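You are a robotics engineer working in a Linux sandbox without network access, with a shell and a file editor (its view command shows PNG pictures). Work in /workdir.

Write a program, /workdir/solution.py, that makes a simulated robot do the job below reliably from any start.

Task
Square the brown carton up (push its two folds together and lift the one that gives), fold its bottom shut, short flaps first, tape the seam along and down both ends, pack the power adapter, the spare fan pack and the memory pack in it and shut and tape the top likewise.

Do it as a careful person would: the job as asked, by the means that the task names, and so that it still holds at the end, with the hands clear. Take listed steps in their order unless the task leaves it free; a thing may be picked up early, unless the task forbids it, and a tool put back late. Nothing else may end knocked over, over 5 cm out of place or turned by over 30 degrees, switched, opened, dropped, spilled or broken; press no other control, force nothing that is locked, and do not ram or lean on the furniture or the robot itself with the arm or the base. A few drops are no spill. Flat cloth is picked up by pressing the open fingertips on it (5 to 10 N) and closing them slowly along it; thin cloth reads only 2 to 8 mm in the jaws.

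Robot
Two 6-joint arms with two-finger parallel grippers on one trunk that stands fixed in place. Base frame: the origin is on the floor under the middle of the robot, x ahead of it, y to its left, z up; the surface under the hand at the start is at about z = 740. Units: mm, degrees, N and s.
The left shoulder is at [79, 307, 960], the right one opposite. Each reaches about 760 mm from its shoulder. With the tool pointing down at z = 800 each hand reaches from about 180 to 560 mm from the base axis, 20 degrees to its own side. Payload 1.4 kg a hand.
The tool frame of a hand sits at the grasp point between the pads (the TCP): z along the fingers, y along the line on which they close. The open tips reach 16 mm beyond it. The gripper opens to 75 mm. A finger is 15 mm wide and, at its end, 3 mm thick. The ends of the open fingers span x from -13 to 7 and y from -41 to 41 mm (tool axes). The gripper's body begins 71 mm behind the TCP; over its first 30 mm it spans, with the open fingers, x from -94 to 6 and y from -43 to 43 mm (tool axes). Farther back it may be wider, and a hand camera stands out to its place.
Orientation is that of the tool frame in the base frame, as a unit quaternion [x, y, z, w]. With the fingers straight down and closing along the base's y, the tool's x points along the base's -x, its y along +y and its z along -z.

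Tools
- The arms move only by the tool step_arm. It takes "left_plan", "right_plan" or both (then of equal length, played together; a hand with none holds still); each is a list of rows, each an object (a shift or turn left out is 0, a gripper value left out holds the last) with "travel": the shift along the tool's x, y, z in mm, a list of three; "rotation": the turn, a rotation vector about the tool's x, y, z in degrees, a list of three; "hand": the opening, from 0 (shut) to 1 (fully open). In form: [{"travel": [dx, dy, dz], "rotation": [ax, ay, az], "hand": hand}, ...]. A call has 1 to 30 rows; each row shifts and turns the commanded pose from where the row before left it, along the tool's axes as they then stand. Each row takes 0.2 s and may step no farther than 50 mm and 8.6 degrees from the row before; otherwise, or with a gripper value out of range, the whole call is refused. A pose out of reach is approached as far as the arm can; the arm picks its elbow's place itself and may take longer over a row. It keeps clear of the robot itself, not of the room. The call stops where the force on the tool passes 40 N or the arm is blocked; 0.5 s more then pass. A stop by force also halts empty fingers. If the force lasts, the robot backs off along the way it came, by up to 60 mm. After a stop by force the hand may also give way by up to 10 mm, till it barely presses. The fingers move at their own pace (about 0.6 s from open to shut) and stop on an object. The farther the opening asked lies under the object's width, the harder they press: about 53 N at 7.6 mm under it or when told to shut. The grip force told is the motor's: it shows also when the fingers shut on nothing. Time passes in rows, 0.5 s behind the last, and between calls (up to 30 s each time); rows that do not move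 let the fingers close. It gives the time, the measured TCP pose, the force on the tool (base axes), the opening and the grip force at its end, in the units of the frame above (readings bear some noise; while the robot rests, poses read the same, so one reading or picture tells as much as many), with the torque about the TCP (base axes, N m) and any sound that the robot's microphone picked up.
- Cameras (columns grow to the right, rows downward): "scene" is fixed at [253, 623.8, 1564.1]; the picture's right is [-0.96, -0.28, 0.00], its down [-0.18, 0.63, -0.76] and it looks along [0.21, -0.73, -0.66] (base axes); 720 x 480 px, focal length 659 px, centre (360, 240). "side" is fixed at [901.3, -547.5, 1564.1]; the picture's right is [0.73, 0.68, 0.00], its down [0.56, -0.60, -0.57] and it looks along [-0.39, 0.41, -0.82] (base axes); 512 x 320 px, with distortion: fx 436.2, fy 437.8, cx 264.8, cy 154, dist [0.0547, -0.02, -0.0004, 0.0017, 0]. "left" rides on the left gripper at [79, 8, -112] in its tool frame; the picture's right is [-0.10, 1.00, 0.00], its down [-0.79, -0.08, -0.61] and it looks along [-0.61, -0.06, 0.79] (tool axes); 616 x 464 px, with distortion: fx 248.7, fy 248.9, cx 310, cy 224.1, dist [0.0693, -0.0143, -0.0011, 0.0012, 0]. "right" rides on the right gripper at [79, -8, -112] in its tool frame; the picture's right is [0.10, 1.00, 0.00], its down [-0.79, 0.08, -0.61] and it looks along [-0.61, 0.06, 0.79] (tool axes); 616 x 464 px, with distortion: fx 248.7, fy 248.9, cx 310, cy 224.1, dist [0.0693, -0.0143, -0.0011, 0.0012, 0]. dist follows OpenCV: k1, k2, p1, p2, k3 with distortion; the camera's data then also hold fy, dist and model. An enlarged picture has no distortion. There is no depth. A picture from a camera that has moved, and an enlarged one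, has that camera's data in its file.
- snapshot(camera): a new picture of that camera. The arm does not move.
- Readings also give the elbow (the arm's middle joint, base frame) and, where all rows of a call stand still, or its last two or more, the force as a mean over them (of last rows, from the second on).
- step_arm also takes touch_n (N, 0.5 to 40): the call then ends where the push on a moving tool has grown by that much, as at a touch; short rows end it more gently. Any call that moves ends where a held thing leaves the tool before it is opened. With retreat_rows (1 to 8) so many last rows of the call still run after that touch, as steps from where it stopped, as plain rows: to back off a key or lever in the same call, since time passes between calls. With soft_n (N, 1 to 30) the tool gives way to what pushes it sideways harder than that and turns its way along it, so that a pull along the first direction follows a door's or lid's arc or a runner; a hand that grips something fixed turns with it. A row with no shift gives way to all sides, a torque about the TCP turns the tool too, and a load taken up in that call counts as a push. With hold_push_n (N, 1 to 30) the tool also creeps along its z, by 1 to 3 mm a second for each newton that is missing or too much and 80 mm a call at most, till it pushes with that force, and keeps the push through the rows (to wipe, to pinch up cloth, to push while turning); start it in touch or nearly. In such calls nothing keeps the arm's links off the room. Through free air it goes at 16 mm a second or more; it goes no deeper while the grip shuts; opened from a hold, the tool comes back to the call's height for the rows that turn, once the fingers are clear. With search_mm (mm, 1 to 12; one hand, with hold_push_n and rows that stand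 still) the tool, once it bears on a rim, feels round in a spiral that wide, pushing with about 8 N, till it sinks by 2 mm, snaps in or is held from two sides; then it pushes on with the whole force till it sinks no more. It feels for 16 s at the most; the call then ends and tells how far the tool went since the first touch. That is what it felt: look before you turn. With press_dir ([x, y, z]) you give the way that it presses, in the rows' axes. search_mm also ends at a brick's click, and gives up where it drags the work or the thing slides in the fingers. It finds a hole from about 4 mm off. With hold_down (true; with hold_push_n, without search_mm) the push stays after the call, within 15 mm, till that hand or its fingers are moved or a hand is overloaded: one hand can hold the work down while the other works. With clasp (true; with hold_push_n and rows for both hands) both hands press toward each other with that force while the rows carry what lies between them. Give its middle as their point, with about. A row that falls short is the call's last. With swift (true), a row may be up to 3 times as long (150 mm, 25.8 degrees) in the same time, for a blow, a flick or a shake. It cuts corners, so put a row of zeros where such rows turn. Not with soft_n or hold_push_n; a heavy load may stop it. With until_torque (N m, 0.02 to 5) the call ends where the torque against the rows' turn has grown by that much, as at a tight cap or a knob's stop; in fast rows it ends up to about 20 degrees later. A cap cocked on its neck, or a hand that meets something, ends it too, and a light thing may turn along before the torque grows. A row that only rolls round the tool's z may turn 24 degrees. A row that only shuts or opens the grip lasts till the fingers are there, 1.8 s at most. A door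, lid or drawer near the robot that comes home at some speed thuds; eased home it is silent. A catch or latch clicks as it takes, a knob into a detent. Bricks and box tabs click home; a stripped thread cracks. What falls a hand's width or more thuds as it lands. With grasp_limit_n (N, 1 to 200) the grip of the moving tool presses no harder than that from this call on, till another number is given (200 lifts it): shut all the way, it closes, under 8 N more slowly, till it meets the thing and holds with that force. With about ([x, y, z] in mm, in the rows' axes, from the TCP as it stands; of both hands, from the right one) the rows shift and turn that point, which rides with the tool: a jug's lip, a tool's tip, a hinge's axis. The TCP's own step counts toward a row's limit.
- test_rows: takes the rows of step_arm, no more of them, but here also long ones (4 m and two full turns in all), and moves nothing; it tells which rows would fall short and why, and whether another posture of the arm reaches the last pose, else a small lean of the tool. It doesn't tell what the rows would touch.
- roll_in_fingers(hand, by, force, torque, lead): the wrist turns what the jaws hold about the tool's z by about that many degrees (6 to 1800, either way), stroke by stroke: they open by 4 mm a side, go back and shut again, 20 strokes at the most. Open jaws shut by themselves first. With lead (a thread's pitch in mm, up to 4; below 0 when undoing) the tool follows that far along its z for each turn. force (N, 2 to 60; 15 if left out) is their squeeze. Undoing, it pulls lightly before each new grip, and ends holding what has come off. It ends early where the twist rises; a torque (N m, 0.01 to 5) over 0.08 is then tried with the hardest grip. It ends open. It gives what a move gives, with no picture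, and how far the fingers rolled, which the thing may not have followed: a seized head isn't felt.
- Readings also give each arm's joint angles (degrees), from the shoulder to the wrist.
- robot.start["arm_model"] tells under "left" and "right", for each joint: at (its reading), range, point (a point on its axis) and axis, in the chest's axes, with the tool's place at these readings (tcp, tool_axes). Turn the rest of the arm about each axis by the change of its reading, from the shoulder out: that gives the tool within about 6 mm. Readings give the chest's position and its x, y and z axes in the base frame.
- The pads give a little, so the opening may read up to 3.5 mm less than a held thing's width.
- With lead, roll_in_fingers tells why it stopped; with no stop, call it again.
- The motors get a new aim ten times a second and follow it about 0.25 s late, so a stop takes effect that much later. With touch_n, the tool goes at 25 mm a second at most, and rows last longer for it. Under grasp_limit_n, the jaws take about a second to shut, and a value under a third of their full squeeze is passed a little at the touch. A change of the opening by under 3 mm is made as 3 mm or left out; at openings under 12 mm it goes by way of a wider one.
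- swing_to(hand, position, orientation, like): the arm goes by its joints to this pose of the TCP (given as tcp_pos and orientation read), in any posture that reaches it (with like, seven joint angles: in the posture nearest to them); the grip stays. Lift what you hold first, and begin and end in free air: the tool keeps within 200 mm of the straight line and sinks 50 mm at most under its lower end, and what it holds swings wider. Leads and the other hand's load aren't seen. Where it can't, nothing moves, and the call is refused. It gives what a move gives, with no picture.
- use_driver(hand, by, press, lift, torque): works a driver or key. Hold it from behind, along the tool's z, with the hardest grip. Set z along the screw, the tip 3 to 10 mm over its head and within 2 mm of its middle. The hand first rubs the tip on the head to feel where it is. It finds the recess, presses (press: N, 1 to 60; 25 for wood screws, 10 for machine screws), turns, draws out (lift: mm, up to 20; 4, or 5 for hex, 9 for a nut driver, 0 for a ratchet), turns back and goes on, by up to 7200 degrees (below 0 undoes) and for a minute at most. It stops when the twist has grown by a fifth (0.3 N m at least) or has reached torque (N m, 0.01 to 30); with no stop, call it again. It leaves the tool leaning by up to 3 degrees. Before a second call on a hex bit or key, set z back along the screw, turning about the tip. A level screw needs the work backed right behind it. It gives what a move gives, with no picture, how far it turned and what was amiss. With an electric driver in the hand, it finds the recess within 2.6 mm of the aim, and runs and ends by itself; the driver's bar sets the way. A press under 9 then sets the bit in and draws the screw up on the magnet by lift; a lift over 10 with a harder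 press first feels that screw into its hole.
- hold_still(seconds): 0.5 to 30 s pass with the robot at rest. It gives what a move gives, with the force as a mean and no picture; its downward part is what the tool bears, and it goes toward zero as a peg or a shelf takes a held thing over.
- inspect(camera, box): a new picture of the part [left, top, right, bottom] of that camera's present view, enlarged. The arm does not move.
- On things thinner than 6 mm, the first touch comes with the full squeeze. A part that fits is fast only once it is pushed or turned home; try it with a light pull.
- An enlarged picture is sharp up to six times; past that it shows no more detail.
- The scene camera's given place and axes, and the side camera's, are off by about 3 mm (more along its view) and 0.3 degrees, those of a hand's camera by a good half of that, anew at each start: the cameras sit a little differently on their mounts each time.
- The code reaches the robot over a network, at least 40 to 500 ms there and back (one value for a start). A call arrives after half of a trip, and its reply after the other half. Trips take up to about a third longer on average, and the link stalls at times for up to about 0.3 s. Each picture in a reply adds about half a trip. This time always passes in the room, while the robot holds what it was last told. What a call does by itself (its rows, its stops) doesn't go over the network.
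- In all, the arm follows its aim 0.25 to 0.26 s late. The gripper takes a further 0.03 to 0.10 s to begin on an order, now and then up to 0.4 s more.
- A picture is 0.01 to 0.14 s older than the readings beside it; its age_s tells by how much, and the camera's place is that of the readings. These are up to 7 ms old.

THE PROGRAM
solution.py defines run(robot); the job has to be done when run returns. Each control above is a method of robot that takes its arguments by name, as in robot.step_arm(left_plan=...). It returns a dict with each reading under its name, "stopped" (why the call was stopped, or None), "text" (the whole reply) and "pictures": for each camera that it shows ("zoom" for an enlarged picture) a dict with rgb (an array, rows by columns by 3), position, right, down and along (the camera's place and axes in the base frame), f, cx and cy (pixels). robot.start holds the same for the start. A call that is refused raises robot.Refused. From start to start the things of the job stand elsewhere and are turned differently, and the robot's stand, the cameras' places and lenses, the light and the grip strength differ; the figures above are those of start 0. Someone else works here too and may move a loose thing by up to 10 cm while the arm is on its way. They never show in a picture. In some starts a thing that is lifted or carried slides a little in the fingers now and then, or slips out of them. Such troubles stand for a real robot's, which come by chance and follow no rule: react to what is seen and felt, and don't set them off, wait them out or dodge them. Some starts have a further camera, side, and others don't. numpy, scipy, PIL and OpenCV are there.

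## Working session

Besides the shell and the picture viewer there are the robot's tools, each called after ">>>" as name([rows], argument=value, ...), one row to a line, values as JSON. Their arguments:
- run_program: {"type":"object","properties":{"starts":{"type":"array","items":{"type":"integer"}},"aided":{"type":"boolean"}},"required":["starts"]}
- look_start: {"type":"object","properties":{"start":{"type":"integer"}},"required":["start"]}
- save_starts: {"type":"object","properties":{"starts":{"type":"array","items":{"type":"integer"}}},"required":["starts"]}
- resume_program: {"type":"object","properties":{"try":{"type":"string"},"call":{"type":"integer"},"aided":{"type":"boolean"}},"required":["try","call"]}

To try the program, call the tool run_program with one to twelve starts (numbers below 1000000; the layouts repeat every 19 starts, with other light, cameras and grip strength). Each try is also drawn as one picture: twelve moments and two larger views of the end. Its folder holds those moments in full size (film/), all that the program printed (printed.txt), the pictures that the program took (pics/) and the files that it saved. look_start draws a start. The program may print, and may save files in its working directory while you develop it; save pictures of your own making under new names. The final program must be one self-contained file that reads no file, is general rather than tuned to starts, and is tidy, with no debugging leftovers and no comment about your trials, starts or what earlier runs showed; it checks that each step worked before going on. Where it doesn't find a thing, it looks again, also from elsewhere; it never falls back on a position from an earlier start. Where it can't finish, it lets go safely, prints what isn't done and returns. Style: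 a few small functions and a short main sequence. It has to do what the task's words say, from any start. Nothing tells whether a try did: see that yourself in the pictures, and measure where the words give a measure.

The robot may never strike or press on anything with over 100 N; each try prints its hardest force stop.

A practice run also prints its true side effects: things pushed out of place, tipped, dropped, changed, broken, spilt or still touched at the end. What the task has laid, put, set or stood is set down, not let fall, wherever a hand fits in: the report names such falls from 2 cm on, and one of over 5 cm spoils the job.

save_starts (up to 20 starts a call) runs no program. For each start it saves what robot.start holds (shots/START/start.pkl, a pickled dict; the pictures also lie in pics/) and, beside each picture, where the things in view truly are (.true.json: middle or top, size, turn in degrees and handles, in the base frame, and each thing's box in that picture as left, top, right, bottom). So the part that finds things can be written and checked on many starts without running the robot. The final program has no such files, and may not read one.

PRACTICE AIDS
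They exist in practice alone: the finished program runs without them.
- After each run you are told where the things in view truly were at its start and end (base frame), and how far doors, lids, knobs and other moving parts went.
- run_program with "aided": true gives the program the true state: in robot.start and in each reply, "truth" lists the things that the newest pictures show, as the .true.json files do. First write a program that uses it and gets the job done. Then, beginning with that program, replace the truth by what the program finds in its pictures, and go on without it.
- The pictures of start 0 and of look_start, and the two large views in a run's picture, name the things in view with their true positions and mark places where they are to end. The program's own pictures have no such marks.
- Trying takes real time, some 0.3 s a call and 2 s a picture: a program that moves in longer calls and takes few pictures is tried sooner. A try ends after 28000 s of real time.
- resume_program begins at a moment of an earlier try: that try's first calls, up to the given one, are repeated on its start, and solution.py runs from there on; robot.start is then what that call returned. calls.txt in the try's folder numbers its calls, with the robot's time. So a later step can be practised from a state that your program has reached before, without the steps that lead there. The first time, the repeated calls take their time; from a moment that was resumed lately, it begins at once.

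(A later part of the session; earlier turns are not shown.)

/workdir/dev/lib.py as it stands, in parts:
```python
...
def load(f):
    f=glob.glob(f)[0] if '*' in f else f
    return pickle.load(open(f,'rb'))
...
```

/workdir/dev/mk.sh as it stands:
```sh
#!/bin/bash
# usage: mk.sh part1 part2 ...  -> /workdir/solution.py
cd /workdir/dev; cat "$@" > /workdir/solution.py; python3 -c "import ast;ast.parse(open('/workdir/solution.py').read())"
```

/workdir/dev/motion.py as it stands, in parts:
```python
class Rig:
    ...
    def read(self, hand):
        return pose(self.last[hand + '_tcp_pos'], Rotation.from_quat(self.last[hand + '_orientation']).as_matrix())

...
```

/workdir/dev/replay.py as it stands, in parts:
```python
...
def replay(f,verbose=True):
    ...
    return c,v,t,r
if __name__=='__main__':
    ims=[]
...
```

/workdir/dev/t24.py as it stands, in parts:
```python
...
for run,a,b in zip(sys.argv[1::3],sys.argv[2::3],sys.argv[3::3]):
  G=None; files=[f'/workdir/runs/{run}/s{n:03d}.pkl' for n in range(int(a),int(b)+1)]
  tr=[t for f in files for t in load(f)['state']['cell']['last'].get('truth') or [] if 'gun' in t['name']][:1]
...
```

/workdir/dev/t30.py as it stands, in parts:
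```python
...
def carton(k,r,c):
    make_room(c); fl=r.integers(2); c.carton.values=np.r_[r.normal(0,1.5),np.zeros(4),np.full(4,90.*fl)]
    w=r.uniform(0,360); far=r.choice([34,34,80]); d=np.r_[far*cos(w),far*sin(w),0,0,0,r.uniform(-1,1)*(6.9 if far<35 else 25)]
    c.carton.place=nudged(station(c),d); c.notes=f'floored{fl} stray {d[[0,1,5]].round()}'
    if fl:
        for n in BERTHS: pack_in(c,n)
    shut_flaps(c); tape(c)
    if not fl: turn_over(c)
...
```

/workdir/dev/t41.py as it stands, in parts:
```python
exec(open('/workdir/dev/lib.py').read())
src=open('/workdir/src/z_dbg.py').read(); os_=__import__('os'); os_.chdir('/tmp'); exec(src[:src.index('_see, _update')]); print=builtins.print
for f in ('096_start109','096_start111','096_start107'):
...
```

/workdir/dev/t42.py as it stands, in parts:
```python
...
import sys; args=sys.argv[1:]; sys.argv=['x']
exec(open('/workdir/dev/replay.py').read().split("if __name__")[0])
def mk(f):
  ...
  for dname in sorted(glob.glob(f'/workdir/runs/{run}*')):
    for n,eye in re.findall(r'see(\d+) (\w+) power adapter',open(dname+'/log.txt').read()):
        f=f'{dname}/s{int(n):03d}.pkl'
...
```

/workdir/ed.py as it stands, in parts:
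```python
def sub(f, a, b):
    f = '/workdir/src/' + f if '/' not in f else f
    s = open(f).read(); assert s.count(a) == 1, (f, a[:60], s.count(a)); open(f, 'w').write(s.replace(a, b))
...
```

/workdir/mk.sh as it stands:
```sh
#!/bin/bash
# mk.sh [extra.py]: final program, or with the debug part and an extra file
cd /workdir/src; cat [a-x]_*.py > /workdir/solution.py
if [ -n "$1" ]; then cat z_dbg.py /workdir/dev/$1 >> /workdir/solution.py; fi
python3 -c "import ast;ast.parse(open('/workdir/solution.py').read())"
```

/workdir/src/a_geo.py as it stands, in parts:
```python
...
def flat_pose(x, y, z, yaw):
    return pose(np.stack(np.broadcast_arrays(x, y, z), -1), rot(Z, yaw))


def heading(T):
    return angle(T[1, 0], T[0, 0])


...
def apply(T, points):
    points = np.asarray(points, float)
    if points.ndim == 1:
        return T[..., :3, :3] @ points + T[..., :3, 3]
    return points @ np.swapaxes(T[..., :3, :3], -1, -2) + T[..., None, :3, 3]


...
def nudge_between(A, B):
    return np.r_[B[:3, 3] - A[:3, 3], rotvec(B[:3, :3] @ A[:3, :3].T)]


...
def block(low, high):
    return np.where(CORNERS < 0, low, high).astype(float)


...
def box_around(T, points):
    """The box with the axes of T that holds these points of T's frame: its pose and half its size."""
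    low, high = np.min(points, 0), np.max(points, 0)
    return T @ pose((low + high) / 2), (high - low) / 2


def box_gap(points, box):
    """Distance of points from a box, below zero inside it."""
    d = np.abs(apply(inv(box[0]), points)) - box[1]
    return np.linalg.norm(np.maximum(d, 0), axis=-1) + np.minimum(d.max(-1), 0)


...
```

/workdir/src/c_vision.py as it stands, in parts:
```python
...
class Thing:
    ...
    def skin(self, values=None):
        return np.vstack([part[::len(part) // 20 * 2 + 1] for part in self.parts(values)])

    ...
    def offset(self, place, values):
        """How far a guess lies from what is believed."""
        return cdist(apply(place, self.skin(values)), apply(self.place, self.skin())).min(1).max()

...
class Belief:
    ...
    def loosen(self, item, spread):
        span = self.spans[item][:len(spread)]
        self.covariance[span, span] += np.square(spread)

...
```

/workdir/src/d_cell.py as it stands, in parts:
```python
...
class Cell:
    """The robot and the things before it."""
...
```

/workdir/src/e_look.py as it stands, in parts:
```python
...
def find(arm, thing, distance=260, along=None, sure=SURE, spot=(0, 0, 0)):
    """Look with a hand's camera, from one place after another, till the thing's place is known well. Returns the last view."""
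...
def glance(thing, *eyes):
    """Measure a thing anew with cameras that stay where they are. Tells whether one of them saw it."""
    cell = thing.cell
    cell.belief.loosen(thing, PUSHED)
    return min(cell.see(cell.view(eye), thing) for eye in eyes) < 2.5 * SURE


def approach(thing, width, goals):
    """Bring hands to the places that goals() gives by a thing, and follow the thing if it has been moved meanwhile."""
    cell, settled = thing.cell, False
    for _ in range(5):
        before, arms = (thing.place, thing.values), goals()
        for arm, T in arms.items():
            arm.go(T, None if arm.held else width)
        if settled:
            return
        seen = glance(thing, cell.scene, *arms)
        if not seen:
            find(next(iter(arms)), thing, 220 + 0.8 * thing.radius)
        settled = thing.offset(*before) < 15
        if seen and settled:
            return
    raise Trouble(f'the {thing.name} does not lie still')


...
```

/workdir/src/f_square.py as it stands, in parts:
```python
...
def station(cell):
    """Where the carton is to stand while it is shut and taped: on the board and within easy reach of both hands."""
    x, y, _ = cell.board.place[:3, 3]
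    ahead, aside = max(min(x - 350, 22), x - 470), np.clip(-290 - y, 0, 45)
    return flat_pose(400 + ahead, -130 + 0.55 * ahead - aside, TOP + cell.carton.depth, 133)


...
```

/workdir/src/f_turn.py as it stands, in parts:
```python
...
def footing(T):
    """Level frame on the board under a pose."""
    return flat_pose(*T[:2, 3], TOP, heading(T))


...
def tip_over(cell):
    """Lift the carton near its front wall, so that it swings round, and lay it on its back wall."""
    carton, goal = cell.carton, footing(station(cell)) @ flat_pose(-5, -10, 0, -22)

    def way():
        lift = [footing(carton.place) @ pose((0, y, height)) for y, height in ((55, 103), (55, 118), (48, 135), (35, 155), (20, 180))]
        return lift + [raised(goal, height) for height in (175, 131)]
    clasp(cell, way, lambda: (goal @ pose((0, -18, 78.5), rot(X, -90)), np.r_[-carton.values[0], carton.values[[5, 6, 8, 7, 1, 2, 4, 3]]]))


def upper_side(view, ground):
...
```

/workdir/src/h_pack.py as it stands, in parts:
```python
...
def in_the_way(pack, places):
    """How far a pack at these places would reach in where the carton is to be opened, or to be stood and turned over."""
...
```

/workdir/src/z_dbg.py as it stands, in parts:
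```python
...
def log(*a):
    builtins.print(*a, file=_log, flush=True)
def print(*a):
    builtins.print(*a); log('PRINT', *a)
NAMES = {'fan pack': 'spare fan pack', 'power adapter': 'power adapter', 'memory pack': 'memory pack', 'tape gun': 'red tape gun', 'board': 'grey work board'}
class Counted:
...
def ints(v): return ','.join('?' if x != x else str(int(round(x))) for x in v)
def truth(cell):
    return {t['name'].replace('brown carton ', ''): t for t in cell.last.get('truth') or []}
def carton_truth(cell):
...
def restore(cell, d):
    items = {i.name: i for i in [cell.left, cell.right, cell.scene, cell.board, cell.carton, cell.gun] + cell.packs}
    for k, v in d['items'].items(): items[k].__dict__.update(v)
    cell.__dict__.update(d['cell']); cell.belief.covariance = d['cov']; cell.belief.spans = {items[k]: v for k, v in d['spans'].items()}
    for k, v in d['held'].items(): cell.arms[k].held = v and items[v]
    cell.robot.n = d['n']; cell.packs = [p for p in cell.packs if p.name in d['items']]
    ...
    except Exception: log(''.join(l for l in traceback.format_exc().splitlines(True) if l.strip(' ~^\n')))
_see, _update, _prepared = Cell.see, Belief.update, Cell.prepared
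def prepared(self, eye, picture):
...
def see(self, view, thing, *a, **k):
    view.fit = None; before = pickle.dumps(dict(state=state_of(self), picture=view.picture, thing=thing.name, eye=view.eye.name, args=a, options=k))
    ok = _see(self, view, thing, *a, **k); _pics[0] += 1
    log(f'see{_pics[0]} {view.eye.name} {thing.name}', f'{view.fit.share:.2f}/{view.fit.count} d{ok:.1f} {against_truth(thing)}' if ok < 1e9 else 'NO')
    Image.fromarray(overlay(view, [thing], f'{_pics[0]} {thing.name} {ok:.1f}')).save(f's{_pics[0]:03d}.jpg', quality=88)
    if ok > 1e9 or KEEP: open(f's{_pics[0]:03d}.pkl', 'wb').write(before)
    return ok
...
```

```bash
cd /workdir && cat > dev/t40.py <<'EOF'
import sys,os
exec(open('/workdir/dev/lib.py').read())
os.chdir('/tmp')
src=open('/workdir/src/z_dbg.py').read(); exec(src[:src.index('_see, _update')]); print=builtins.print
for f in sorted(glob.glob('/workdir/runs/10[12]_*/cp_taped.pkl')):
    st=load(f); c=Cell(Counted(type('R',(),dict(start=st['cell']['last'],Refused=None)))); restore(c,st)
    goal=footing(station(c))@flat_pose(-5,-10,0,-22)
    zone=box_around(goal,block((-114,-65,-100),(114,103,100)))
    zone2=box_around(goal,block((-114,-139,-100),(114,29,100)))
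    T=truth(c); o=''
    for p in c.packs:
        t=T.get(NAMES[p.name]); P=p.place if t is None else flat_pose(*t['centre'],heading(p.place)+(t['yaw']-heading(p.place)+45)%90-45)
        rim=np.vstack([p.skin()*(a,1,1) for a in (1,.5,0)])
        o+=f' {p.name[:3]} way {in_the_way(p,p.place):4.0f} true {in_the_way(p,P):4.0f} gap {box_gap(apply(P,rim),zone).min():4.0f} {box_gap(apply(P,rim),zone2).min():4.0f}|'
    print(f.split('/')[-2],o)
EOF
python3 dev/t40.py
```

```text
101_start114  fan way  -14 true  -13 gap   67   67| pow way  -29 true  -29 gap   43  -23| mem way  -77 true  -75 gap   96   55|
101_start115  fan way  -64 true  -61 gap  113  113| pow way  -85 true  -82 gap   95   34| mem way -162 true -159 gap  207  188|
101_start116  fan way -127 true -123 gap  160  160| pow way  -95 true  -95 gap  105   73| mem way -208 true -206 gap  238  211|
101_start117  fan way  -40 true  -38 gap   84   76| pow way -113 true -111 gap  124   69| mem way -196 true -194 gap  216  177|
101_start118  fan way  -24 true  -25 gap   79   79| pow way  -81 true  -81 gap   95   36| mem way -158 true -158 gap  199  181|
101_start119  fan way  -14 true  -13 gap   51   35| pow way -103 true -101 gap  153  153| mem way -139 true -137 gap  151  113|
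101_start120  fan way  -12 true   -9 gap   50   50| pow way   -9 true   -8 gap   38  -36| mem way  -39 true  -37 gap   81   55|
101_start123  fan way  -14 true  -15 gap   35   23| pow way  -67 true  -67 gap   71   10| mem way -149 true -148 gap  150   84|
102_start121  fan way -137 true -135 gap  170  170| pow way -112 true -108 gap  113   68| mem way -122 true -118 gap  167  166|
102_start122  fan way  -40 true  -41 gap   58   12| pow way  -20 true   -3 gap    2   73| mem way  -10 true   -9 gap   54   54|
102_start124  fan way  -18 true  -17 gap   34   41| pow way  -17 true  -18 gap   20   -5| mem way -120 true -121 gap  136   62|
102_start125  fan way  -65 true  -63 gap  118  118| pow way -133 true -131 gap  184  181| mem way -120 true -119 gap  136   86|
102_start126  fan way  -51 true  -53 gap   80   75| pow way  -23 true  -22 gap   66   66| mem way -108 true -107 gap  117   43|
102_start127  fan way  -44 true  -42 gap   89   89| pow way  -55 true  -54 gap   58   20| mem way -121 true -119 gap  164  141|
102_start128  fan way  -28 true  -26 gap   62   62| pow way  -41 true  -40 gap   50  -11| mem way  -92 true  -92 gap  131  106|
102_start129  fan way  -43 true  -41 gap   78   78| pow way  -57 true  -55 gap   60   37| mem way -155 true -158 gap  195  180|
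102_start130  fan way -136 true -135 gap  138   78| pow way  -42 true  -40 gap   50  -12| mem way  -61 true  -57 gap   75   65|
102_start131  fan way -114 true -113 gap  144   99| pow way  -47 true  -46 gap   61   18| mem way  -74 true  -73 gap  128  128|
102_start132  fan way  -62 true  -58 gap  102  102| pow way -136 true -131 gap  133   70| mem way -176 true -171 gap  194  149|
```

```bash
cd /workdir && cat > dev/t41.py <<'EOF'
import sys,os,re
sys.argv=sys.argv[:1]
exec(open('/workdir/dev/replay.py').read().split("if __name__")[0])
_restore=restore
def tilt_err(t):
    T=carton_truth(t.cell)
    return '?' if T is None else ints(nudge_between(T[0],t.place))
cases=[('102_start122',n) for n in (85,86,88,89,91)]
for d in sorted(glob.glob('/workdir/runs/10[12]_*')):
    L=open(d+'/log.txt').read()
    m=re.search(r'see(\d+) left carton[^\n]*\nRESULT upper_side wall',L)
    if m and '122' not in d: cases.append((d.split('/')[-1],int(m[1])))
for run,n in cases:
    o=f'{run} {n}'
    for s in (0,3,5):
        def restore(c,st):
            _restore(c,st); c.belief.loosen(c.carton,(0,0,s,s,s))
        c,v,t,r=replay(f'/workdir/runs/{run}/s{n:03d}.pkl',False)
        o+=f' | {r:4.1f} {tilt_err(t) if r<1e9 else "":>18}'
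    print(o,flush=True)
EOF
OMP_NUM_THREADS=1 python3 dev/t41.py
```

```text
102_start122 85 |  inf                    |  inf                    |  inf                   
102_start122 86 |  inf                    |  inf                    |  3.7  1,-1,-3,-57,170,1
102_start122 88 |  inf                    |  3.1 2,-2,-5,-57,169,-2 |  3.0 1,-2,-4,-57,170,-1
102_start122 89 |  inf                    |  inf                    |  inf                   
102_start122 91 |  inf                    |  4.3  3,0,-5,-56,170,-1 |  4.7   3,0,-5,56,-171,0
102_start121 84 |  2.0   -1,1,0,-55,171,0 |  2.2   0,1,-1,54,-171,0 |  2.3   0,1,-1,54,-171,0
102_start124 84 |  2.5   0,-1,0,57,-171,0 |  2.8   0,-1,0,57,-171,0 |  2.9  0,-1,-1,56,-171,0
102_start125 77 |  2.6  -1,-3,0,60,-170,0 |  3.0   0,-3,0,59,-169,0 |  3.1  0,-3,-1,59,-169,0
102_start126 94 |  1.7  -1,-5,0,-59,170,0 |  2.0  -1,-5,0,-59,170,0 |  2.0  -1,-5,1,-59,170,0
102_start127 97 |  1.8   -2,2,0,57,-171,0 |  2.2   -2,2,1,-57,170,0 |  2.2   -2,2,2,-57,170,0
102_start128 94 |  2.5    1,1,0,54,-171,0 |  2.9    1,0,1,54,-171,0 |  3.0    1,0,1,54,-171,0
102_start129 89 |  1.8    1,2,0,60,-170,0 |  2.1    1,2,0,-60,170,0 |  2.2    1,2,0,-60,170,0
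102_start130 83 |  2.0   2,-2,0,-52,172,0 |  2.2   2,-2,0,-52,172,1 |  2.2   2,-2,0,-52,172,1
102_start131 83 |  1.8   1,-1,0,58,-170,0 |  1.9  1,-1,-1,-58,170,0 |  1.9  1,-1,-1,-58,170,0
102_start132 86 |  2.2    0,2,0,-56,171,0 |  2.4    0,2,0,-56,171,0 |  2.4    0,2,0,-56,171,0
```

```bash
cd /workdir && cat ed.py && python3 - <<'EOF'
exec(open('/workdir/ed.py').read())
sub('e_look.py','''    """Bring hands to the places that goals() gives by a thing, and follow the thing if it has been moved meanwhile."""''',
 '''    """Bring hands to the places that goals() gives by a thing, and follow the thing if a full view shows that it has been moved meanwhile."""''')
sub('e_look.py','''        if settled:
            return
        seen = glance(thing, cell.scene, *arms)
        if not seen:
            find(next(iter(arms)), thing, 220 + 0.8 * thing.radius)
        settled = thing.offset(*before) < 15
        if seen and settled:
            return
''','''        if settled or glance(thing, cell.scene, *arms) and thing.offset(*before) < 15:
            return
        find(next(iter(arms)), thing, 220 + 0.8 * thing.radius)
        settled = thing.offset(*before) < 15
''')
sub('f_turn.py','''    """Lift the carton near its front wall, so that it swings round, and lay it on its back wall."""''',
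'''    """Lift the carton near its front wall, so that it swings round, and lay it on its back wall. A pack under a flap would tilt it."""''')
sub('f_turn.py','''carton.values[[5, 6, 8, 7, 1, 2, 4, 3]]]))
''','''carton.values[[5, 6, 8, 7, 1, 2, 4, 3]]]))
    cell.belief.loosen(carton, (0, 0, 5, 4, 4))
''')
EOF
grep -n "approach(" src/*.py; cat src/g_flaps.py src/i_tape.py
```

```text
def sub(f, a, b):
    f = '/workdir/src/' + f if '/' not in f else f
    s = open(f).read(); assert s.count(a) == 1, (f, a[:60], s.count(a)); open(f, 'w').write(s.replace(a, b))
def func(f, name, text, indent=''):
    """Replace a whole def."""
    import re
    f = '/workdir/src/' + f
    L = open(f).read().split('\n')
    i = [k for k, l in enumerate(L) if l.startswith(f'{indent}def {name}(')]; assert len(i) == 1, (name, i); i = i[0]
    j = i + 1
    while j < len(L) and (L[j] == '' or L[j].startswith(indent + ' ')): j += 1
    while L[j - 1] == '': j -= 1
    L[i:j] = text.strip('\n').split('\n') if text.strip() else []
    open(f, 'w').write(re.sub(r'\n{4,}', '\n\n\n', '\n'.join(L)))
src/e_look.py:79:def approach(thing, width, goals):
src/f_square.py:45:    approach(carton, 0, lambda: {left: at_left_fold(left, under(carton), start, 0, 20, 70),
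src/f_square.py:92:    approach(carton, 60, lambda: {arm: flap_grip(arm, carton, goal)[1]})
src/f_turn.py:32:    approach(carton, 0, lambda: {arm: T for arm, (T,) in tips((raised(way()[0], 25), 148, 0)).items()})
src/g_flaps.py:57:    approach(carton, 0, lambda: {arm: at(arm, axes[0], 138 * out + (0, 15, 165))})
src/g_flaps.py:73:    approach(cell.carton, 75, lambda: {arm: jaws(146, 160)})
src/g_flaps.py:94:    approach(cell.carton, 0, lambda: {arm: T for arm, (T,) in tips((44, 155, 0)).items()})
src/g_flaps.py:114:    approach(carton, 0, lambda: {right: at(right, R, (-102, -22, 160))})
src/h_pack.py:19:    approach(thing, width, lambda: {arm: away(thing.place @ choose_hold(), 60)})
src/h_pack.py:169:    approach(carton, None, lambda: {arm: carton.place @ way[0]})
src/i_tape.py:104:    approach(cell.carton, 72, lambda: {arm: at(arm, R, (70, 0, 145)), cell.right: roller_at(cell.right, (-170, 0, 27 if cell.carton.floored else 5), 96)})


# ---------------------------------------------------------------- shutting the flaps

STAGES = ((0, 0, 0, 0), (30, 0, 0, 0), (92, 0, 0, 0), (92, 42, 0, 0), (92, 85, 50, 0), (92, 85, 0, 50), (92, 85, 50, 50), (90, 90, 90, 90))
FLAPS_MOVED = np.r_[6, 6, 0.7, 0.6, 0.6, 3, 3, np.full(4, 10.0), np.full(4, 2.0)]


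def at(arm, R, point, force=(0, 0, 0)):
    """As touch, in the carton's frame."""
    carton = arm.cell.carton
    return touch(arm, carton.place, R, point + X * point[1] * sin(carton.values[0]), force)


def tip_height(arm):
    """The finger tips' z in the carton's frame."""
    return apply(inv(arm.cell.carton.place), arm.tip)[2]


def with_flaps(carton, flaps, first=1):
    """A guess at the carton with other angles for its flaps, from the first-named of its values on."""
    return carton.place, np.r_[carton.values[:first], flaps, carton.values[first + np.size(flaps):]]


def expect_flaps(carton, *choices, first=1):
    carton.expect(FLAPS_MOVED, *[with_flaps(carton, flaps, first) for flaps in choices])


def look_at_flaps(cell):
    """Look the carton over and see how far its flaps are folded, which only such a whole view can tell."""
    carton = cell.carton
    if not carton.lies:
        carton.guesses += [with_flaps(carton, flaps) for flaps in STAGES]
        cell.belief.loosen(carton, FLAPS_MOVED)
    rest(cell.right)
    look_over(cell)


def wedge(arm, R, out, fold, along, slope, inset=20, lean=16):
    """The aim that holds a flap at an angle by a steep push on its edge, which does not shift the light carton.

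    out is the way that the flap's wall faces; slope is that of the finger's flank and lean that of the push; the tip lies inset past the edge."""
    hinge, spring = (111.75 * out + 41.5 * Z, 240) if out[0] else (76.7 * out + 45.5 * Z, 420)
    flank, lean = max(fold, slope), np.clip(90 - fold, 0, lean)
    point = hinge + 76 * (Z * cos(fold) - out * sin(fold)) + along * np.abs(np.cross(out, Z))
    point += inset * (out * sin(flank) - Z * cos(flank)) + 4 * (out * cos(flank) + Z * sin(flank))
    force = spring * np.clip(0.4 + fold / 25, 0, 1) / ((76 if fold < slope else 76 - inset) * max(sin(fold + lean), 0.3))
    return at(arm, R, point, -force * (out * sin(lean) + Z * cos(lean)))


def fold_short(cell, out):
    """The right finger's flank folds a short flap down and lets it spring back. Tells whether it went down."""
    arm, carton, folds = cell.right, cell.carton, np.arange(0, 91, 7.5)
    index, sprung = (1, 30) if out[0] > 0 else (2, 42)
    leans = np.interp(folds, (45, 82), (42, 25))
    axes = [aim(sin(lean) * out + (0, -0.05, -cos(lean)), Y) for lean in leans]
    approach(carton, 0, lambda: {arm: at(arm, axes[0], 138 * out + (0, 15, 165))})
    arm.move(at(arm, axes[0], 138 * out + (0, 15, 115)), step=15)
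    pushes = [wedge(arm, R, out, fold, 15, lean + 17) for R, fold, lean in zip(axes, folds, leans)]
    arm.move(*pushes, step=8)
    folded = tip_height(arm) < 80
    arm.move(pushes[9], at(arm, axes[9], 100 * out + (0, 15, 100)), at(arm, axes[9], 105 * out + (0, 15, 160)), step=15)
    expect_flaps(carton, max(carton.values[index], sprung) if folded else 0, sprung, first=index)
    return folded


def crease_left_flap(cell):
    """Push the left flap down into the carton and pinch it against its wall, so that it springs back no further than level."""
    arm, R, creased = cell.right, aim(-Z, Y), False

    def jaws(x, z, force=0):
        return at(arm, R, (x, 22, z), (0, 0, -force))
    approach(cell.carton, 75, lambda: {arm: jaws(146, 160)})
    arm.move(jaws(146, 100), step=15)
    arm.move(jaws(120, 88), jaws(102, 72, 2), jaws(98, 58, 3), jaws(96, 45, 4), jaws(96, 25, 4), step=8)
    if tip_height(arm) < 36:
        arm.move(jaws(96, 5, 4), step=8)
        for width in (45, 10):
            arm.move(*[jaws(116 - width / 2, 3, 4)] * 4, step=4, width=width, grasp_limit_n=30)
        creased = tip_height(arm) < 15 and arm.width < 16
        arm.move(*[jaws(96, 10)] * 3, step=8, width=75)
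    arm.move(jaws(96, 50), jaws(100, 155), step=12)
    expect_flaps(cell.carton, 92 if creased else 30)
    return creased


def spread_long_flaps(cell):
    """Bend both long flaps outward at once, for one that leans in bars the short flaps."""
    axes = {cell.left: aim((-1.2, 0.2, -1), Y) @ rot(Z, 70), cell.right: aim((0.2, -0.6, -1), Y) @ rot(Z, 90)}

    def tips(*stages):
        return {arm: [at(arm, R, -SIDE[arm.name] * y * Y + z * Z, -SIDE[arm.name] * force * Y) for y, z, force in stages] for arm, R in axes.items()}
    rest(cell.right)
    approach(cell.carton, 0, lambda: {arm: T for arm, (T,) in tips((44, 155, 0)).items()})
    cell.move(tips((44, 100, 0), (62, 100, 1), (87, 100, 6), (50, 100, 0), (44, 155, 0)), step=8)


def fold_long(cell, out):
    """The left finger folds a long flap down and stays on it. Returns the poses by which it leaves."""
    arm, R = cell.left, aim(0.45 * out + (-0.8, 0, -0.42), -Z)
    folds = [wedge(arm, R, out, fold, 55, 58) for fold in np.arange(0, 91, 7.5)]
    arm.go(at(arm, R, 101 * out + (65, 0, 165)), 0)
    arm.move(at(arm, R, 103 * out + (55, 0, 125)), step=15)
    arm.move(*folds, step=8)
    if not 38 < tip_height(arm) < 65:
        raise Trouble('a long flap does not go down')
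    return folds[8], at(arm, R, 50 * out + (55, 0, 115)), at(arm, R, 40 * out + (100, 0, 155))


def fold_long_flaps(cell):
    """While the left finger folds each long flap, the right one holds down the flap that was folded before it."""
    left, right, carton, R = cell.left, cell.right, cell.carton, aim((0, -0.3, -1), Y)
    look_over(cell)
    approach(carton, 0, lambda: {right: at(right, R, (-102, -22, 160))})
    right.move(at(right, R, (-102, -22, 112)), step=15)
    right.move(*[wedge(right, R, -X, fold, -22, 0, 18, 22) for fold in np.linspace(np.clip(carton.values[2], 15, 42), 95, 6)], step=8)
    leaving = fold_long(cell, Y)
    right.move(at(right, R, (-60, -22, 70)), at(right, R, (-60, 25, 70)), wedge(right, R, Y, 90, -60, 0, 24), step=10)
    left.move(*leaving, step=10)
    left.move(*fold_long(cell, -Y), step=10)
    right.move(at(right, R, (-60, 38, 75)), at(right, R, (-60, 50, 150)), step=10)
    expect_flaps(carton, (92, 85, 50, 50))


def shut_flaps(cell):
    """Fold the short flaps, then the long ones over them. These stay ajar till they are taped.

    A short flap jams in a skewed carton, but squares it as it springs back."""
    for turn in range(7):
        skew, _, _, *long = cell.carton.values[:5]
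        if min(long) > 38:
            return
        recentre(cell)
        rest(cell.left)
        begun = max(long) > 28
        if not begun and abs(skew) > 5 + turn:
            fold_short(cell, X)
        elif begun or fold_short(cell, X) and crease_left_flap(cell) and fold_short(cell, -X):
            fold_long_flaps(cell)
        else:
            spread_long_flaps(cell)
        look_at_flaps(cell)
    raise Trouble('the flaps do not stay folded')


# ---------------------------------------------------------------- taping

def gun_holds(leans, side):
    return np.array([tip_at((-50, -17.5, -14), aim((sin(a), 0, -cos(a)), side * X)) for a in leans])


WORKING_HOLD = gun_holds([18], 1)
TURNING_HOLDS = np.vstack([gun_holds((25, 15, 33, 40), -1), gun_holds((18, 5, 30), 1)])
ROLLS = np.arange(0, 360, 10)
LAYING_TILTS = [rot(Y, min(21 * sin(roll), 0)) @ rot(X, roll) for roll in (0, -12, 12, -25, 25, -40, 40, -55, -90, -100, 180)]


def rolled_holds(rolls):
    """Holds all round the gun's handle."""
    holds = np.vstack([gun_holds(range(-50, 61, 10), side) for side in (1, -1)])
    return np.vstack([pose((0, -17.5, 0), rot(X, roll)) @ pose((-8, 17.5, 6)) @ holds for roll in rolls])


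def laying(cell, holds):
    """Which of these holds, the earlier the better, can lay the gun on the board with its hub most nearly upward, and where."""
    arm, gun, home = cell.right, cell.gun, cell.gun_home
    x, y, turn = (a.ravel() for a in np.meshgrid((-100, -60, -20), (0, 50, 100), range(-180, 180, 20)))
    for tilt in LAYING_TILTS:
        places = lying_at(gun, home[0, 3] + x, home[1, 3] + y, heading(home) + turn, tilt)
        T = places[:, None] @ holds
        room = np.minimum(joint_margin(arm.joints(np.array([T, backed(T, 60)]))).min(0) - 4, room_round(gun, places)[:, None] - 15)
        if (room > 0).any():
            room[room > 0] = np.minimum(room[room > 0], room_at(arm, gun, T[room > 0], cell.obstacles()[:1], 58))
        if (room > 0).any():
            score = np.minimum(room, 10) - 1000 * (room <= 0) - (np.abs(turn) + 2 * x - y)[:, None] / 20 - np.arange(len(holds)) / 5
            k, best = np.unravel_index(score.argmax(), score.shape)
            return best, places[k]
    raise Trouble('the tape gun lies where it cannot be gripped')


def right_gun(cell):
    """Take the fallen gun by its handle and roll it toward its proper side. Let go aslant, it sinks down on that side.

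    The jaws may meet the handle askew: they turn it till its nearest faces lie between them."""
    arm, gun, grips, seats = cell.right, cell.gun, rolled_holds(ROLLS), rolled_holds(90 * np.round(ROLLS / 90))
    ground = box_around(np.eye(4), block((0, -2000, 0), (2000, 2000, apply(gun.place, np.vstack(gun.parts()))[:, 2].min() - 3)))
    T = gun.place @ grips
    room = np.minimum(room_at(arm, gun, T, [ground, box_around(gun.place, gun.parts()[0])], 58), joint_margin(arm.joints(backed(T, 60))) - 4)
    order = np.argsort(rows_between(grips, seats, 100, 4) - np.minimum(room, 10))
    order = order[room[order] > np.clip(room.max() - 5, -4, 2)][:150]
    best, place = laying(cell, seats[order])
    take(arm, gun, lambda: grips[order[best]], 58, 23, 200, backed)
    arm.carry(gun, seats[order[best]])
    arm.move(raised(arm.aim, 45), step=12)
    arm.go(raised(place @ arm.hold, 50))
    put(arm, place, 70, backed)
    gun.fall(place)


def shift_gun(cell, place):
    """Lay the gun in another place, or as far toward it as the wrist can turn it at one go, or else wherever the hand can."""
    arm, gun = cell.right, cell.gun
    for share in (1, 0.7, 0.4):
        goal = between(gun.place, place, share)
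        if np.minimum(room_at(arm, gun, gun.place @ TURNING_HOLDS), room_at(arm, gun, goal @ TURNING_HOLDS)).max() > 2:
            take(arm, gun, lambda: best_hold(arm, gun, TURNING_HOLDS, gun.place, goal), 55, 23, 200)
            put(arm, goal, 55)
            return
    right_gun(cell)


def handy_place(cell):
    """The nearest place for the gun from which the right hand can take it in the hold for taping."""
    arm, gun, here = cell.right, cell.gun, cell.gun.place
    x, y, turn = (a.ravel() for a in np.meshgrid(np.arange(-120, 31, 15), np.arange(-40, 61, 20), np.arange(0, 91, 6)))
    places = flat_pose(here[0, 3] + x, here[1, 3] + y, here[2, 3], heading(here) + turn)
    skin = apply(places, gun.skin())
    gaps = np.min([box_gap(skin, box).min(-1) for box in cell.obstacles(but=[gun])[1:]], 0)
    room = np.minimum(room_at(arm, gun, places @ WORKING_HOLD[0]), np.max([room_at(arm, gun, places @ hold) for hold in TURNING_HOLDS], 0))
    cost = np.hypot(x, y) + turn + 15 * np.maximum(10 - room, 0) + 5 * np.maximum(60 - gaps, 0) + 500 * ~cell.on_board(places[:, :3, 3], 70)
    return places[cost.argmin()]


def take_gun(cell):
    arm, gun = cell.right, cell.gun
    if gun.fallen:
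        return_gun(cell)
    find(arm, gun, 300)
    if cell.gun_home is None:
        cell.gun_home = gun.place
    if room_at(arm, gun, gun.place @ WORKING_HOLD).max() < 2:
        shift_gun(cell, handy_place(cell))
        find(arm, gun, 300)
    take(arm, gun, lambda: best_hold(arm, gun, WORKING_HOLD, gun.place), 55, 23, 200)
    arm.move(raised(arm.aim, 45), step=12)


def roller_at(arm, point, nose, force=(0, 0, 0)):
    """The aim with which the gun's roller pushes at a point of the carton's frame, with the gun's nose down by an angle."""
    C, R = arm.cell.carton.place, rot(Z, 180) @ rot(Y, nose) @ rot(X, 90)
    return arm.pushing(C @ pose(point - R @ ROLLER, R) @ arm.hold, C[:3, :3] @ force, apply(inv(arm.hold), ROLLER))


def hold_long_flaps(cell):
    """The left fingers straddle the seam near its end and press both long flaps shut. The gun waits by the other end."""
    arm, R = cell.left, aim((-1, 0, -1.2), -Z)
    approach(cell.carton, 72, lambda: {arm: at(arm, R, (70, 0, 145)), cell.right: roller_at(cell.right, (-170, 0, 27 if cell.carton.floored else 5), 96)})
    if not check_hold(cell.right):
        cell.gun.fallen = True
        raise Trouble('the tape gun has slid in the jaws')
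    arm.move(at(arm, R, (68, 0, 95)), at(arm, R, (68, 0, 70), (0, 0, -4)), step=10)
    arm.move(*[at(arm, R, (68, 0, 52), (0, 0, -5))] * 3, step=6, width=42)
    arm.hold_down(16)
    if not 41 < tip_height(arm) < 59:
        raise Trouble('the long flaps do not shut')


def flattest_nose(arm):
    """The gun goes down the left end as nearly level as the robot's pole lets the wrist behind it."""
    for nose in range(24, 37, 2):
        middles, radii = arm.balls(arm.joints(roller_at(arm, (133, 0, 30), nose)))
        if (box_gap(middles, box_around(np.eye(4), POLE)) - radii).min() > 12:
            break
    return nose


def lay_tape(cell):
    """Roll the tape up the right end, along the seam and down the left end, and cut it there.

    Once the tape sticks, the gun cannot leave before the cut, so it goes on after a stop."""
    left, right, aside = cell.left, cell.right, 0.0
    low, flat = -3 if cell.carton.floored else -18, flattest_nose(right)

    def roll(*legs):
        nonlocal aside
        for x, z, nose, push, press in legs:
            try:
                right.move(roller_at(right, (x, aside, z), nose, (push, 0, -press)), step=5, turn=3)
            except Trouble:
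                if right.held is None:
                    raise
            off = apply(inv(cell.carton.place) @ right.place @ inv(right.hold), ROLLER)[1]
            aside = np.clip(aside - 0.6 * off, -12, 12)
    roll((-150, low, 96, 0, 0), (-136, low, 96, 0, 0), (-123, low, 96, 4, 0), (-123, 18, 96, 5, 0), (-123, 43, 96, 5, 0), (-125, 50, 96, 0, 0),
         (-122, 66, 88, 0, 0), (-104, 66, 80, 0, 0), (-102, 58, 76, 0, 5), (-80, 58, 71, 1, 8), (-55, 58, 66, 1, 8))
    R = aim((-0.62, 0.7, -0.35), -Z)
    left.lift_off(at(left, aim((-1, 0, -1.2), -Z), (100, -20, 90)))
    left.move(at(left, R, (80, -90, 90)), width=0)
    left.move(at(left, R, (68, -58, 70)), at(left, R, (68, -56, 47), (0, 0, -4)), step=10)
    left.hold_down(12)
    roll(*[(x, 58, 60 - x / 10, 1.5, 8) for x in (-25, 5, 35, 65, 95)], (108, 58, 46, 1, 4), (135, 44, 43, 0, 0), (133, 30, 38, 0, 0), (133, 30, flat, 0, 0),
         (122, 30, flat, -4, 0), (122, 10, flat, -4, 0), *[(123, low - 3, nose, -3.5, 0) for nose in (flat, 42, 60)], (160, low, 58, 0, 0))
    left.lift_off(at(left, R, (75, -110, 100)))


def tape_shows(arm):
    """Whether the tape stands out from the card on this hand's half of the seam and down that end."""
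    carton, end, shown = arm.cell.carton, SIDE[arm.name], np.zeros(2, bool)
    spots = np.array([[(end * x, 0, 47.5) for x in (10, 50, 90)], [(end * 113.5, 0, z) for z in (35, 27, 19)]])
    for aside in (0, 0.8, -0.8):
        view = find(arm, carton, 310, carton.place[:3, :3] @ (-1.5 * end, aside, -1), 3 * SURE, (80 * end, 0, 20))
        pixels = np.array([view.project(apply(carton.place, spots + y * Y)) for y in (-42, -9, 9, 42)])
        tints = np.log(sample(view.rgb, pixels) + 8)
        contrast = np.linalg.norm(tints[1] + tints[2] - tints[0] - tints[3], axis=-1) / 2 * sample(view.inside, pixels).min(0)
        shown |= np.median(contrast, 1) > 0.13
        if shown.all():
            break
    rest(arm)
    return shown.all() and min(carton.values[3:5]) > 80


def tape(cell):
    left, right, carton = cell.left, cell.right, cell.carton
    for _ in range(3):
        if min(carton.values[3:5]) > 80 and tape_shows(right) and tape_shows(left):
            return
        shut_flaps(cell)
        recentre(cell)
        rest(left)
        take_gun(cell)
        hold_long_flaps(cell)
        expect_flaps(carton, (90, 90, 90, 90))
        lay_tape(cell)
        rest(left)
        right.move(roller_at(right, (170, 0, 110), 60), step=15, turn=4)
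        put_back(right)
        look_at_flaps(cell)
    raise Trouble('the tape does not hold')


def return_gun(cell):
    gun = cell.gun
    for _ in range(7):
        find(cell.right, gun, 300)
        if gun.fallen:
            find(cell.right, gun, 300, (0.7, 0.4, -1))
        if gun.place[2, 2] < 0.98 or not cell.on_board(gun.place[:3, 3], 70):
            right_gun(cell)
        elif gun.offset(cell.gun_home, gun.values) > 25:
            shift_gun(cell, cell.gun_home)
        else:
            gun.fallen = False
            return
    raise Trouble('the tape gun is not back in its place')
```

```bash
cd /workdir && OMP_NUM_THREADS=1 python3 dev/t14.py 2>&1 | cut -c1-150; ./mk.sh && awk '{ if (length($0)>150) c++ } END {print c, NR}' solution.py; python3 -m pyflakes solution.py 2>&1 | head
```

```text
0 OK 3352 --- lay_tapeR[26,4,99]
1 OK 3219 - lay_tapeR[24,4,99]
2 OK 3221 -- push_foldL[32,0,0] stand_upL[12,3,99] lay_tapeR[23,0,99]
3 OK 3365 --- push_foldL[45,0,0] lay_tapeR[26,4,99]
4 OK 3292 -- push_foldL[46,0,0] lay_tapeR[24,4,99]
5 OK 3328 --- push_foldL[46,0,0] lay_tapeR[25,4,99]
6 OK 3426 --- lay_tapeR[24,4,99]
7 OK 3148 - stand_upL[13,4,99] lay_tapeR[24,4,99]
8 OK 3423 ---- lay_tapeR[24,4,99]
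9 OK 3410 --- fold_shorR[11,64,-22] crease_leR[11,49,-24] fold_longR[11,51,-19] lay_tapeR[31,4,99] tip_overR[11,69,-20]
10 OK 3374 --- lay_tapeR[24,4,99]
11 OK 3314 -- lay_tapeR[24,4,99]
12 OK 3239 - lay_tapeR[24,4,99]
13 OK 3267 -- lay_tapeR[25,4,99]
14 OK 3293 --- crease_leR[11,49,-20] lay_tapeR[27,4,99]
15 OK 3154 - push_foldL[47,0,0] lay_tapeR[24,4,99]
16 OK 3513 ---- fold_shorR[11,64,-20] crease_leR[11,49,-24] fold_longR[13,51,-19] lay_tapeR[31,4,99] tip_overR[11,76,-20]
17 OK 3202 - lay_tapeR[24,4,99]
18 OK 3241 - lay_tapeR[24,4,99]
3 1937
python3.13: No module named pyflakes
```

>>> run_program(starts=[133,134,135,136,137,138,139,140,141,142], aided=false)

```text
start 133: the program ran to its end; ended at 1278 s after 620 calls; force stops 0; side effects: none; picture: runs/103_start133/film.png
truly, at the start (base frame, mm): brown carton middle [474.0, -205.0, 750.0], turned -90.0 degrees; power adapter middle [619.0, -30.0, 763.0], turned -39.0 degrees; brown carton inside top [434.0, -205.0, 826.0], turned -90.0 degrees; spare fan pack middle [492.0, 3.0, 761.0], turned -49.0 degrees; memory pack middle [507.0, 146.0, 758.0], turned -27.0 degrees; brown carton front bottom flap middle [390.0, -205.0, 750.0], turned to 0.0 degrees (shut 90.0, open 0.0); brown carton left bottom flap middle [394.0, -170.0, 756.0], turned to 0.0 degrees (shut 90.0, open 0.0); brown carton back bottom flap middle [391.0, -355.0, 759.0], turned to 0.0 degrees (shut 90.0, open 0.0); brown carton left wall middle [474.0, -170.0, 756.0], turned to 2.0 degrees (shut 90.0, open 0.0); brown carton back wall middle [474.0, -355.0, 759.0], turned to 178.0 degrees (shut 90.0, open 0.0); grey work board middle [504.0, -280.0, 744.0], turned -90.0 degrees; brown carton left top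 flap middle [554.0, -170.0, 756.0], turned to 0.0 degrees (shut 90.0, open 0.0); brown carton front top flap middle [558.0, -205.0, 750.0], turned to 0.0 degrees (shut 90.0, open 0.0); brown carton back top flap middle [558.0, -355.0, 759.0], turned to 0.0 degrees (shut 90.0, open 0.0); red tape gun middle [501.0, -589.0, 777.0], turned 6.0 degrees
truly, at the end (base frame, mm): brown carton middle [492.0, -58.0, 795.0], turned -48.0 degrees; power adapter middle [435.0, -174.0, 770.0], turned -137.0 degrees; brown carton inside top [435.0, -110.0, 756.0], turned -48.0 degrees; spare fan pack middle [500.0, -135.0, 768.0], turned -138.0 degrees; memory pack middle [487.0, -137.0, 791.0], turned -138.0 degrees; brown carton back wall middle [380.0, -164.0, 795.0], turned to 91.5 degrees (shut 90.0, open 0.0); brown carton back top flap middle [408.0, -138.0, 841.0], turned to 90.2 degrees (shut 90.0, open 0.0); brown carton right top flap middle [484.0, -166.0, 837.0], turned to 90.0 degrees (shut 90.0, open 0.0); grey work board middle [505.0, -281.0, 744.0], turned -90.0 degrees; brown carton right wall middle [510.0, -194.0, 795.0], turned to 88.5 degrees (shut 90.0, open 0.0); red tape gun middle [503.0, -592.0, 777.0], turned 6.0 degrees; brown carton back bottom flap middle [408.0, -138.0, 750.0], turned to 90.0 degrees (shut 90.0, open 0.0); brown carton left top flap middle [387.0, -56.0, 836.0], turned to 91.5 degrees (shut 90.0, open 0.0); brown carton front top flap middle [463.0, -84.0, 841.0], turned to 90.3 degrees (shut 90.0, open 0.0); brown carton left wall middle [361.0, -28.0, 795.0], turned to 88.5 degrees (shut 90.0, open 0.0); brown carton left bottom flap middle [387.0, -56.0, 753.0], turned to 89.7 degrees (shut 90.0, open 0.0)
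truly, parts that move: brown carton front bottom flap turns from 90 (shut) to 0 (open) degrees: 0 at the start, -4.3 to 90.3 on the way, 90 at the end; brown carton left bottom flap turns from 90 (shut) to 0 (open) degrees: 0 at the start, 0 to 172 on the way, 89.7 at the end; brown carton back bottom flap turns from 90 (shut) to 0 (open) degrees: 0 at the start, -11.6 to 90.3 on the way, 90 at the end; brown carton left wall turns from 90 (shut) to 0 (open) degrees: 2 at the start, 2 to 135 on the way, 88.5 at the end; brown carton back wall turns from 90 (shut) to 0 (open) degrees: 178 at the start, 45 to 178 on the way, 91.5 at the end; brown carton left top flap turns from 90 (shut) to 0 (open) degrees: 0 at the start, 0 to 171 on the way, 91.5 at the end; brown carton front top flap turns from 90 (shut) to 0 (open) degrees: 0 at the start, -9.2 to 90.3 on the way, 90.3 at the end; brown carton back top flap turns from 90 (shut) to 0 (open) degrees: 0 at the start, -0.1 to 90.5 on the way, 90.2 at the end
Trouble: the power adapter is not gripped.
Trouble: the power adapter lies where it cannot be gripped.
Trouble: the power adapter slipped out of the left hand.
Trouble: the power adapter slipped out of the left hand.
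Trouble: the memory pack slipped out of the left hand.
The carton is packed and taped.

start 134: the program ran to its end; ended at 1478 s after 667 calls; force stops 0; side effects: none; picture: runs/103_start134/film.png
truly, at the start (base frame, mm): brown carton middle [430.0, -105.0, 750.0], turned -90.0 degrees; power adapter middle [510.0, 75.0, 763.0], turned 26.0 degrees; brown carton inside top [390.0, -105.0, 826.0], turned -90.0 degrees; spare fan pack middle [349.0, 150.0, 761.0], turned 178.0 degrees; memory pack middle [450.0, 245.0, 758.0], turned 96.0 degrees; brown carton front bottom flap middle [346.0, -105.0, 750.0], turned to 0.0 degrees (shut 90.0, open 0.0); brown carton left bottom flap middle [350.0, -70.0, 756.0], turned to 0.0 degrees (shut 90.0, open 0.0); brown carton back bottom flap middle [346.0, -255.0, 759.0], turned to 0.0 degrees (shut 90.0, open 0.0); brown carton left wall middle [430.0, -70.0, 756.0], turned to 2.0 degrees (shut 90.0, open 0.0); brown carton back wall middle [430.0, -255.0, 759.0], turned to 178.0 degrees (shut 90.0, open 0.0); grey work board middle [460.0, -180.0, 744.0], turned -90.0 degrees; brown carton right wall middle [430.0, -290.0, 752.0], turned to 2.0 degrees (shut 90.0, open 0.0); brown carton left top flap middle [510.0, -70.0, 756.0], turned to 0.0 degrees (shut 90.0, open 0.0); brown carton front top flap middle [514.0, -105.0, 750.0], turned to 0.0 degrees (shut 90.0, open 0.0); brown carton back top flap middle [514.0, -255.0, 759.0], turned to 0.0 degrees (shut 90.0, open 0.0); brown carton right top flap middle [510.0, -290.0, 752.0], turned to -0.0 degrees (shut 90.0, open 0.0)
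truly, at the end (base frame, mm): brown carton middle [480.0, -69.0, 795.0], turned -48.0 degrees; power adapter middle [424.0, -184.0, 770.0], turned 43.0 degrees; brown carton inside top [423.0, -120.0, 756.0], turned -48.0 degrees; spare fan pack middle [492.0, -147.0, 768.0], turned -137.0 degrees; memory pack middle [480.0, -151.0, 791.0], turned 42.0 degrees; red tape gun middle [453.0, -489.0, 777.0], turned 5.0 degrees; brown carton back wall middle [370.0, -176.0, 795.0], turned to 92.4 degrees (shut 90.0, open 0.0); brown carton back top flap middle [399.0, -151.0, 841.0], turned to 90.2 degrees (shut 90.0, open 0.0); brown carton right top flap middle [474.0, -178.0, 837.0], turned to 90.0 degrees (shut 90.0, open 0.0); brown carton right wall middle [500.0, -206.0, 795.0], turned to 87.6 degrees (shut 90.0, open 0.0); brown carton back bottom flap middle [399.0, -151.0, 750.0], turned to 90.0 degrees (shut 90.0, open 0.0); grey work board middle [461.0, -181.0, 744.0], turned -90.0 degrees; brown carton front top flap middle [452.0, -95.0, 841.0], turned to 90.3 degrees (shut 90.0, open 0.0); brown carton left top flap middle [377.0, -67.0, 837.0], turned to 90.0 degrees (shut 90.0, open 0.0); brown carton left wall middle [350.0, -40.0, 795.0], turned to 87.6 degrees (shut 90.0, open 0.0); brown carton left bottom flap middle [377.0, -67.0, 755.0], turned to 91.5 degrees (shut 90.0, open 0.0)
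truly, parts that move: brown carton front bottom flap turns from 90 (shut) to 0 (open) degrees: 0 at the start, -6.4 to 90.5 on the way, 90 at the end; brown carton left bottom flap turns from 90 (shut) to 0 (open) degrees: 0 at the start, -0.1 to 172 on the way, 91.5 at the end; brown carton back bottom flap turns from 90 (shut) to 0 (open) degrees: 0 at the start, -8.5 to 90.3 on the way, 90 at the end; brown carton left wall turns from 90 (shut) to 0 (open) degrees: 2 at the start, 2 to 135 on the way, 87.6 at the end; brown carton back wall turns from 90 (shut) to 0 (open) degrees: 178 at the start, 45 to 178 on the way, 92.4 at the end; brown carton right wall turns from 90 (shut) to 0 (open) degrees: 2 at the start, 2 to 135 on the way, 87.6 at the end; brown carton left top flap turns from 90 (shut) to 0 (open) degrees: 0 at the start, 0 to 171.1 on the way, 90 at the end; brown carton front top flap turns from 90 (shut) to 0 (open) degrees: 0 at the start, -11.3 to 90.3 on the way, 90.3 at the end
Trouble: a move was stopped: out of reach.
The carton is packed and taped.

start 135: the program ran to its end; ended at 1103 s after 507 calls; force stops 0; side effects: none; picture: runs/103_start135/film.png
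truly, at the start (base frame, mm): brown carton middle [330.0, -55.0, 750.0], turned -90.0 degrees; power adapter middle [452.0, 132.0, 763.0], turned -87.0 degrees; brown carton inside top [290.0, -55.0, 826.0], turned -90.0 degrees; spare fan pack middle [217.0, 118.0, 761.0], turned -120.0 degrees; memory pack middle [444.0, 279.0, 758.0], turned 72.0 degrees; grey work board middle [360.0, -130.0, 744.0], turned -90.0 degrees; brown carton left wall middle [330.0, -20.0, 756.0], turned to 2.0 degrees (shut 90.0, open 0.0); brown carton back wall middle [330.0, -205.0, 759.0], turned to 178.0 degrees (shut 90.0, open 0.0); brown carton front bottom flap middle [246.0, -55.0, 750.0], turned to 0.0 degrees (shut 90.0, open 0.0); brown carton left bottom flap middle [250.0, -20.0, 756.0], turned to 0.0 degrees (shut 90.0, open 0.0); brown carton back bottom flap middle [246.0, -205.0, 759.0], turned to 0.0 degrees (shut 90.0, open 0.0); brown carton front top flap middle [414.0, -55.0, 750.0], turned to 0.0 degrees (shut 90.0, open 0.0); brown carton left top flap middle [410.0, -20.0, 756.0], turned to 0.0 degrees (shut 90.0, open 0.0); brown carton back top flap middle [414.0, -205.0, 759.0], turned to 0.0 degrees (shut 90.0, open 0.0); red tape gun middle [356.0, -438.0, 777.0], turned 6.0 degrees; carton leaflet middle [675.0, 0.0, 873.0], turned -87.0 degrees
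truly, at the end (base frame, mm): brown carton middle [466.0, -72.0, 795.0], turned -48.0 degrees; power adapter middle [412.0, -192.0, 770.0], turned -138.0 degrees; brown carton inside top [409.0, -123.0, 756.0], turned -48.0 degrees; spare fan pack middle [478.0, -151.0, 768.0], turned -139.0 degrees; memory pack middle [465.0, -154.0, 791.0], turned 42.0 degrees; red tape gun middle [353.0, -436.0, 777.0], turned 6.0 degrees; brown carton back wall middle [356.0, -179.0, 795.0], turned to 92.5 degrees (shut 90.0, open 0.0); brown carton back top flap middle [384.0, -154.0, 841.0], turned to 90.2 degrees (shut 90.0, open 0.0); brown carton right top flap middle [459.0, -182.0, 837.0], turned to 90.0 degrees (shut 90.0, open 0.0); brown carton right wall middle [486.0, -209.0, 795.0], turned to 87.5 degrees (shut 90.0, open 0.0); brown carton back bottom flap middle [384.0, -154.0, 750.0], turned to 90.0 degrees (shut 90.0, open 0.0); brown carton front top flap middle [438.0, -98.0, 841.0], turned to 90.3 degrees (shut 90.0, open 0.0); grey work board middle [361.0, -131.0, 744.0], turned -90.0 degrees; brown carton left top flap middle [363.0, -70.0, 834.0], turned to 95.1 degrees (shut 90.0, open 0.0); brown carton left wall middle [336.0, -42.0, 795.0], turned to 87.5 degrees (shut 90.0, open 0.0); brown carton left bottom flap middle [363.0, -70.0, 757.0], turned to 94.3 degrees (shut 90.0, open 0.0)
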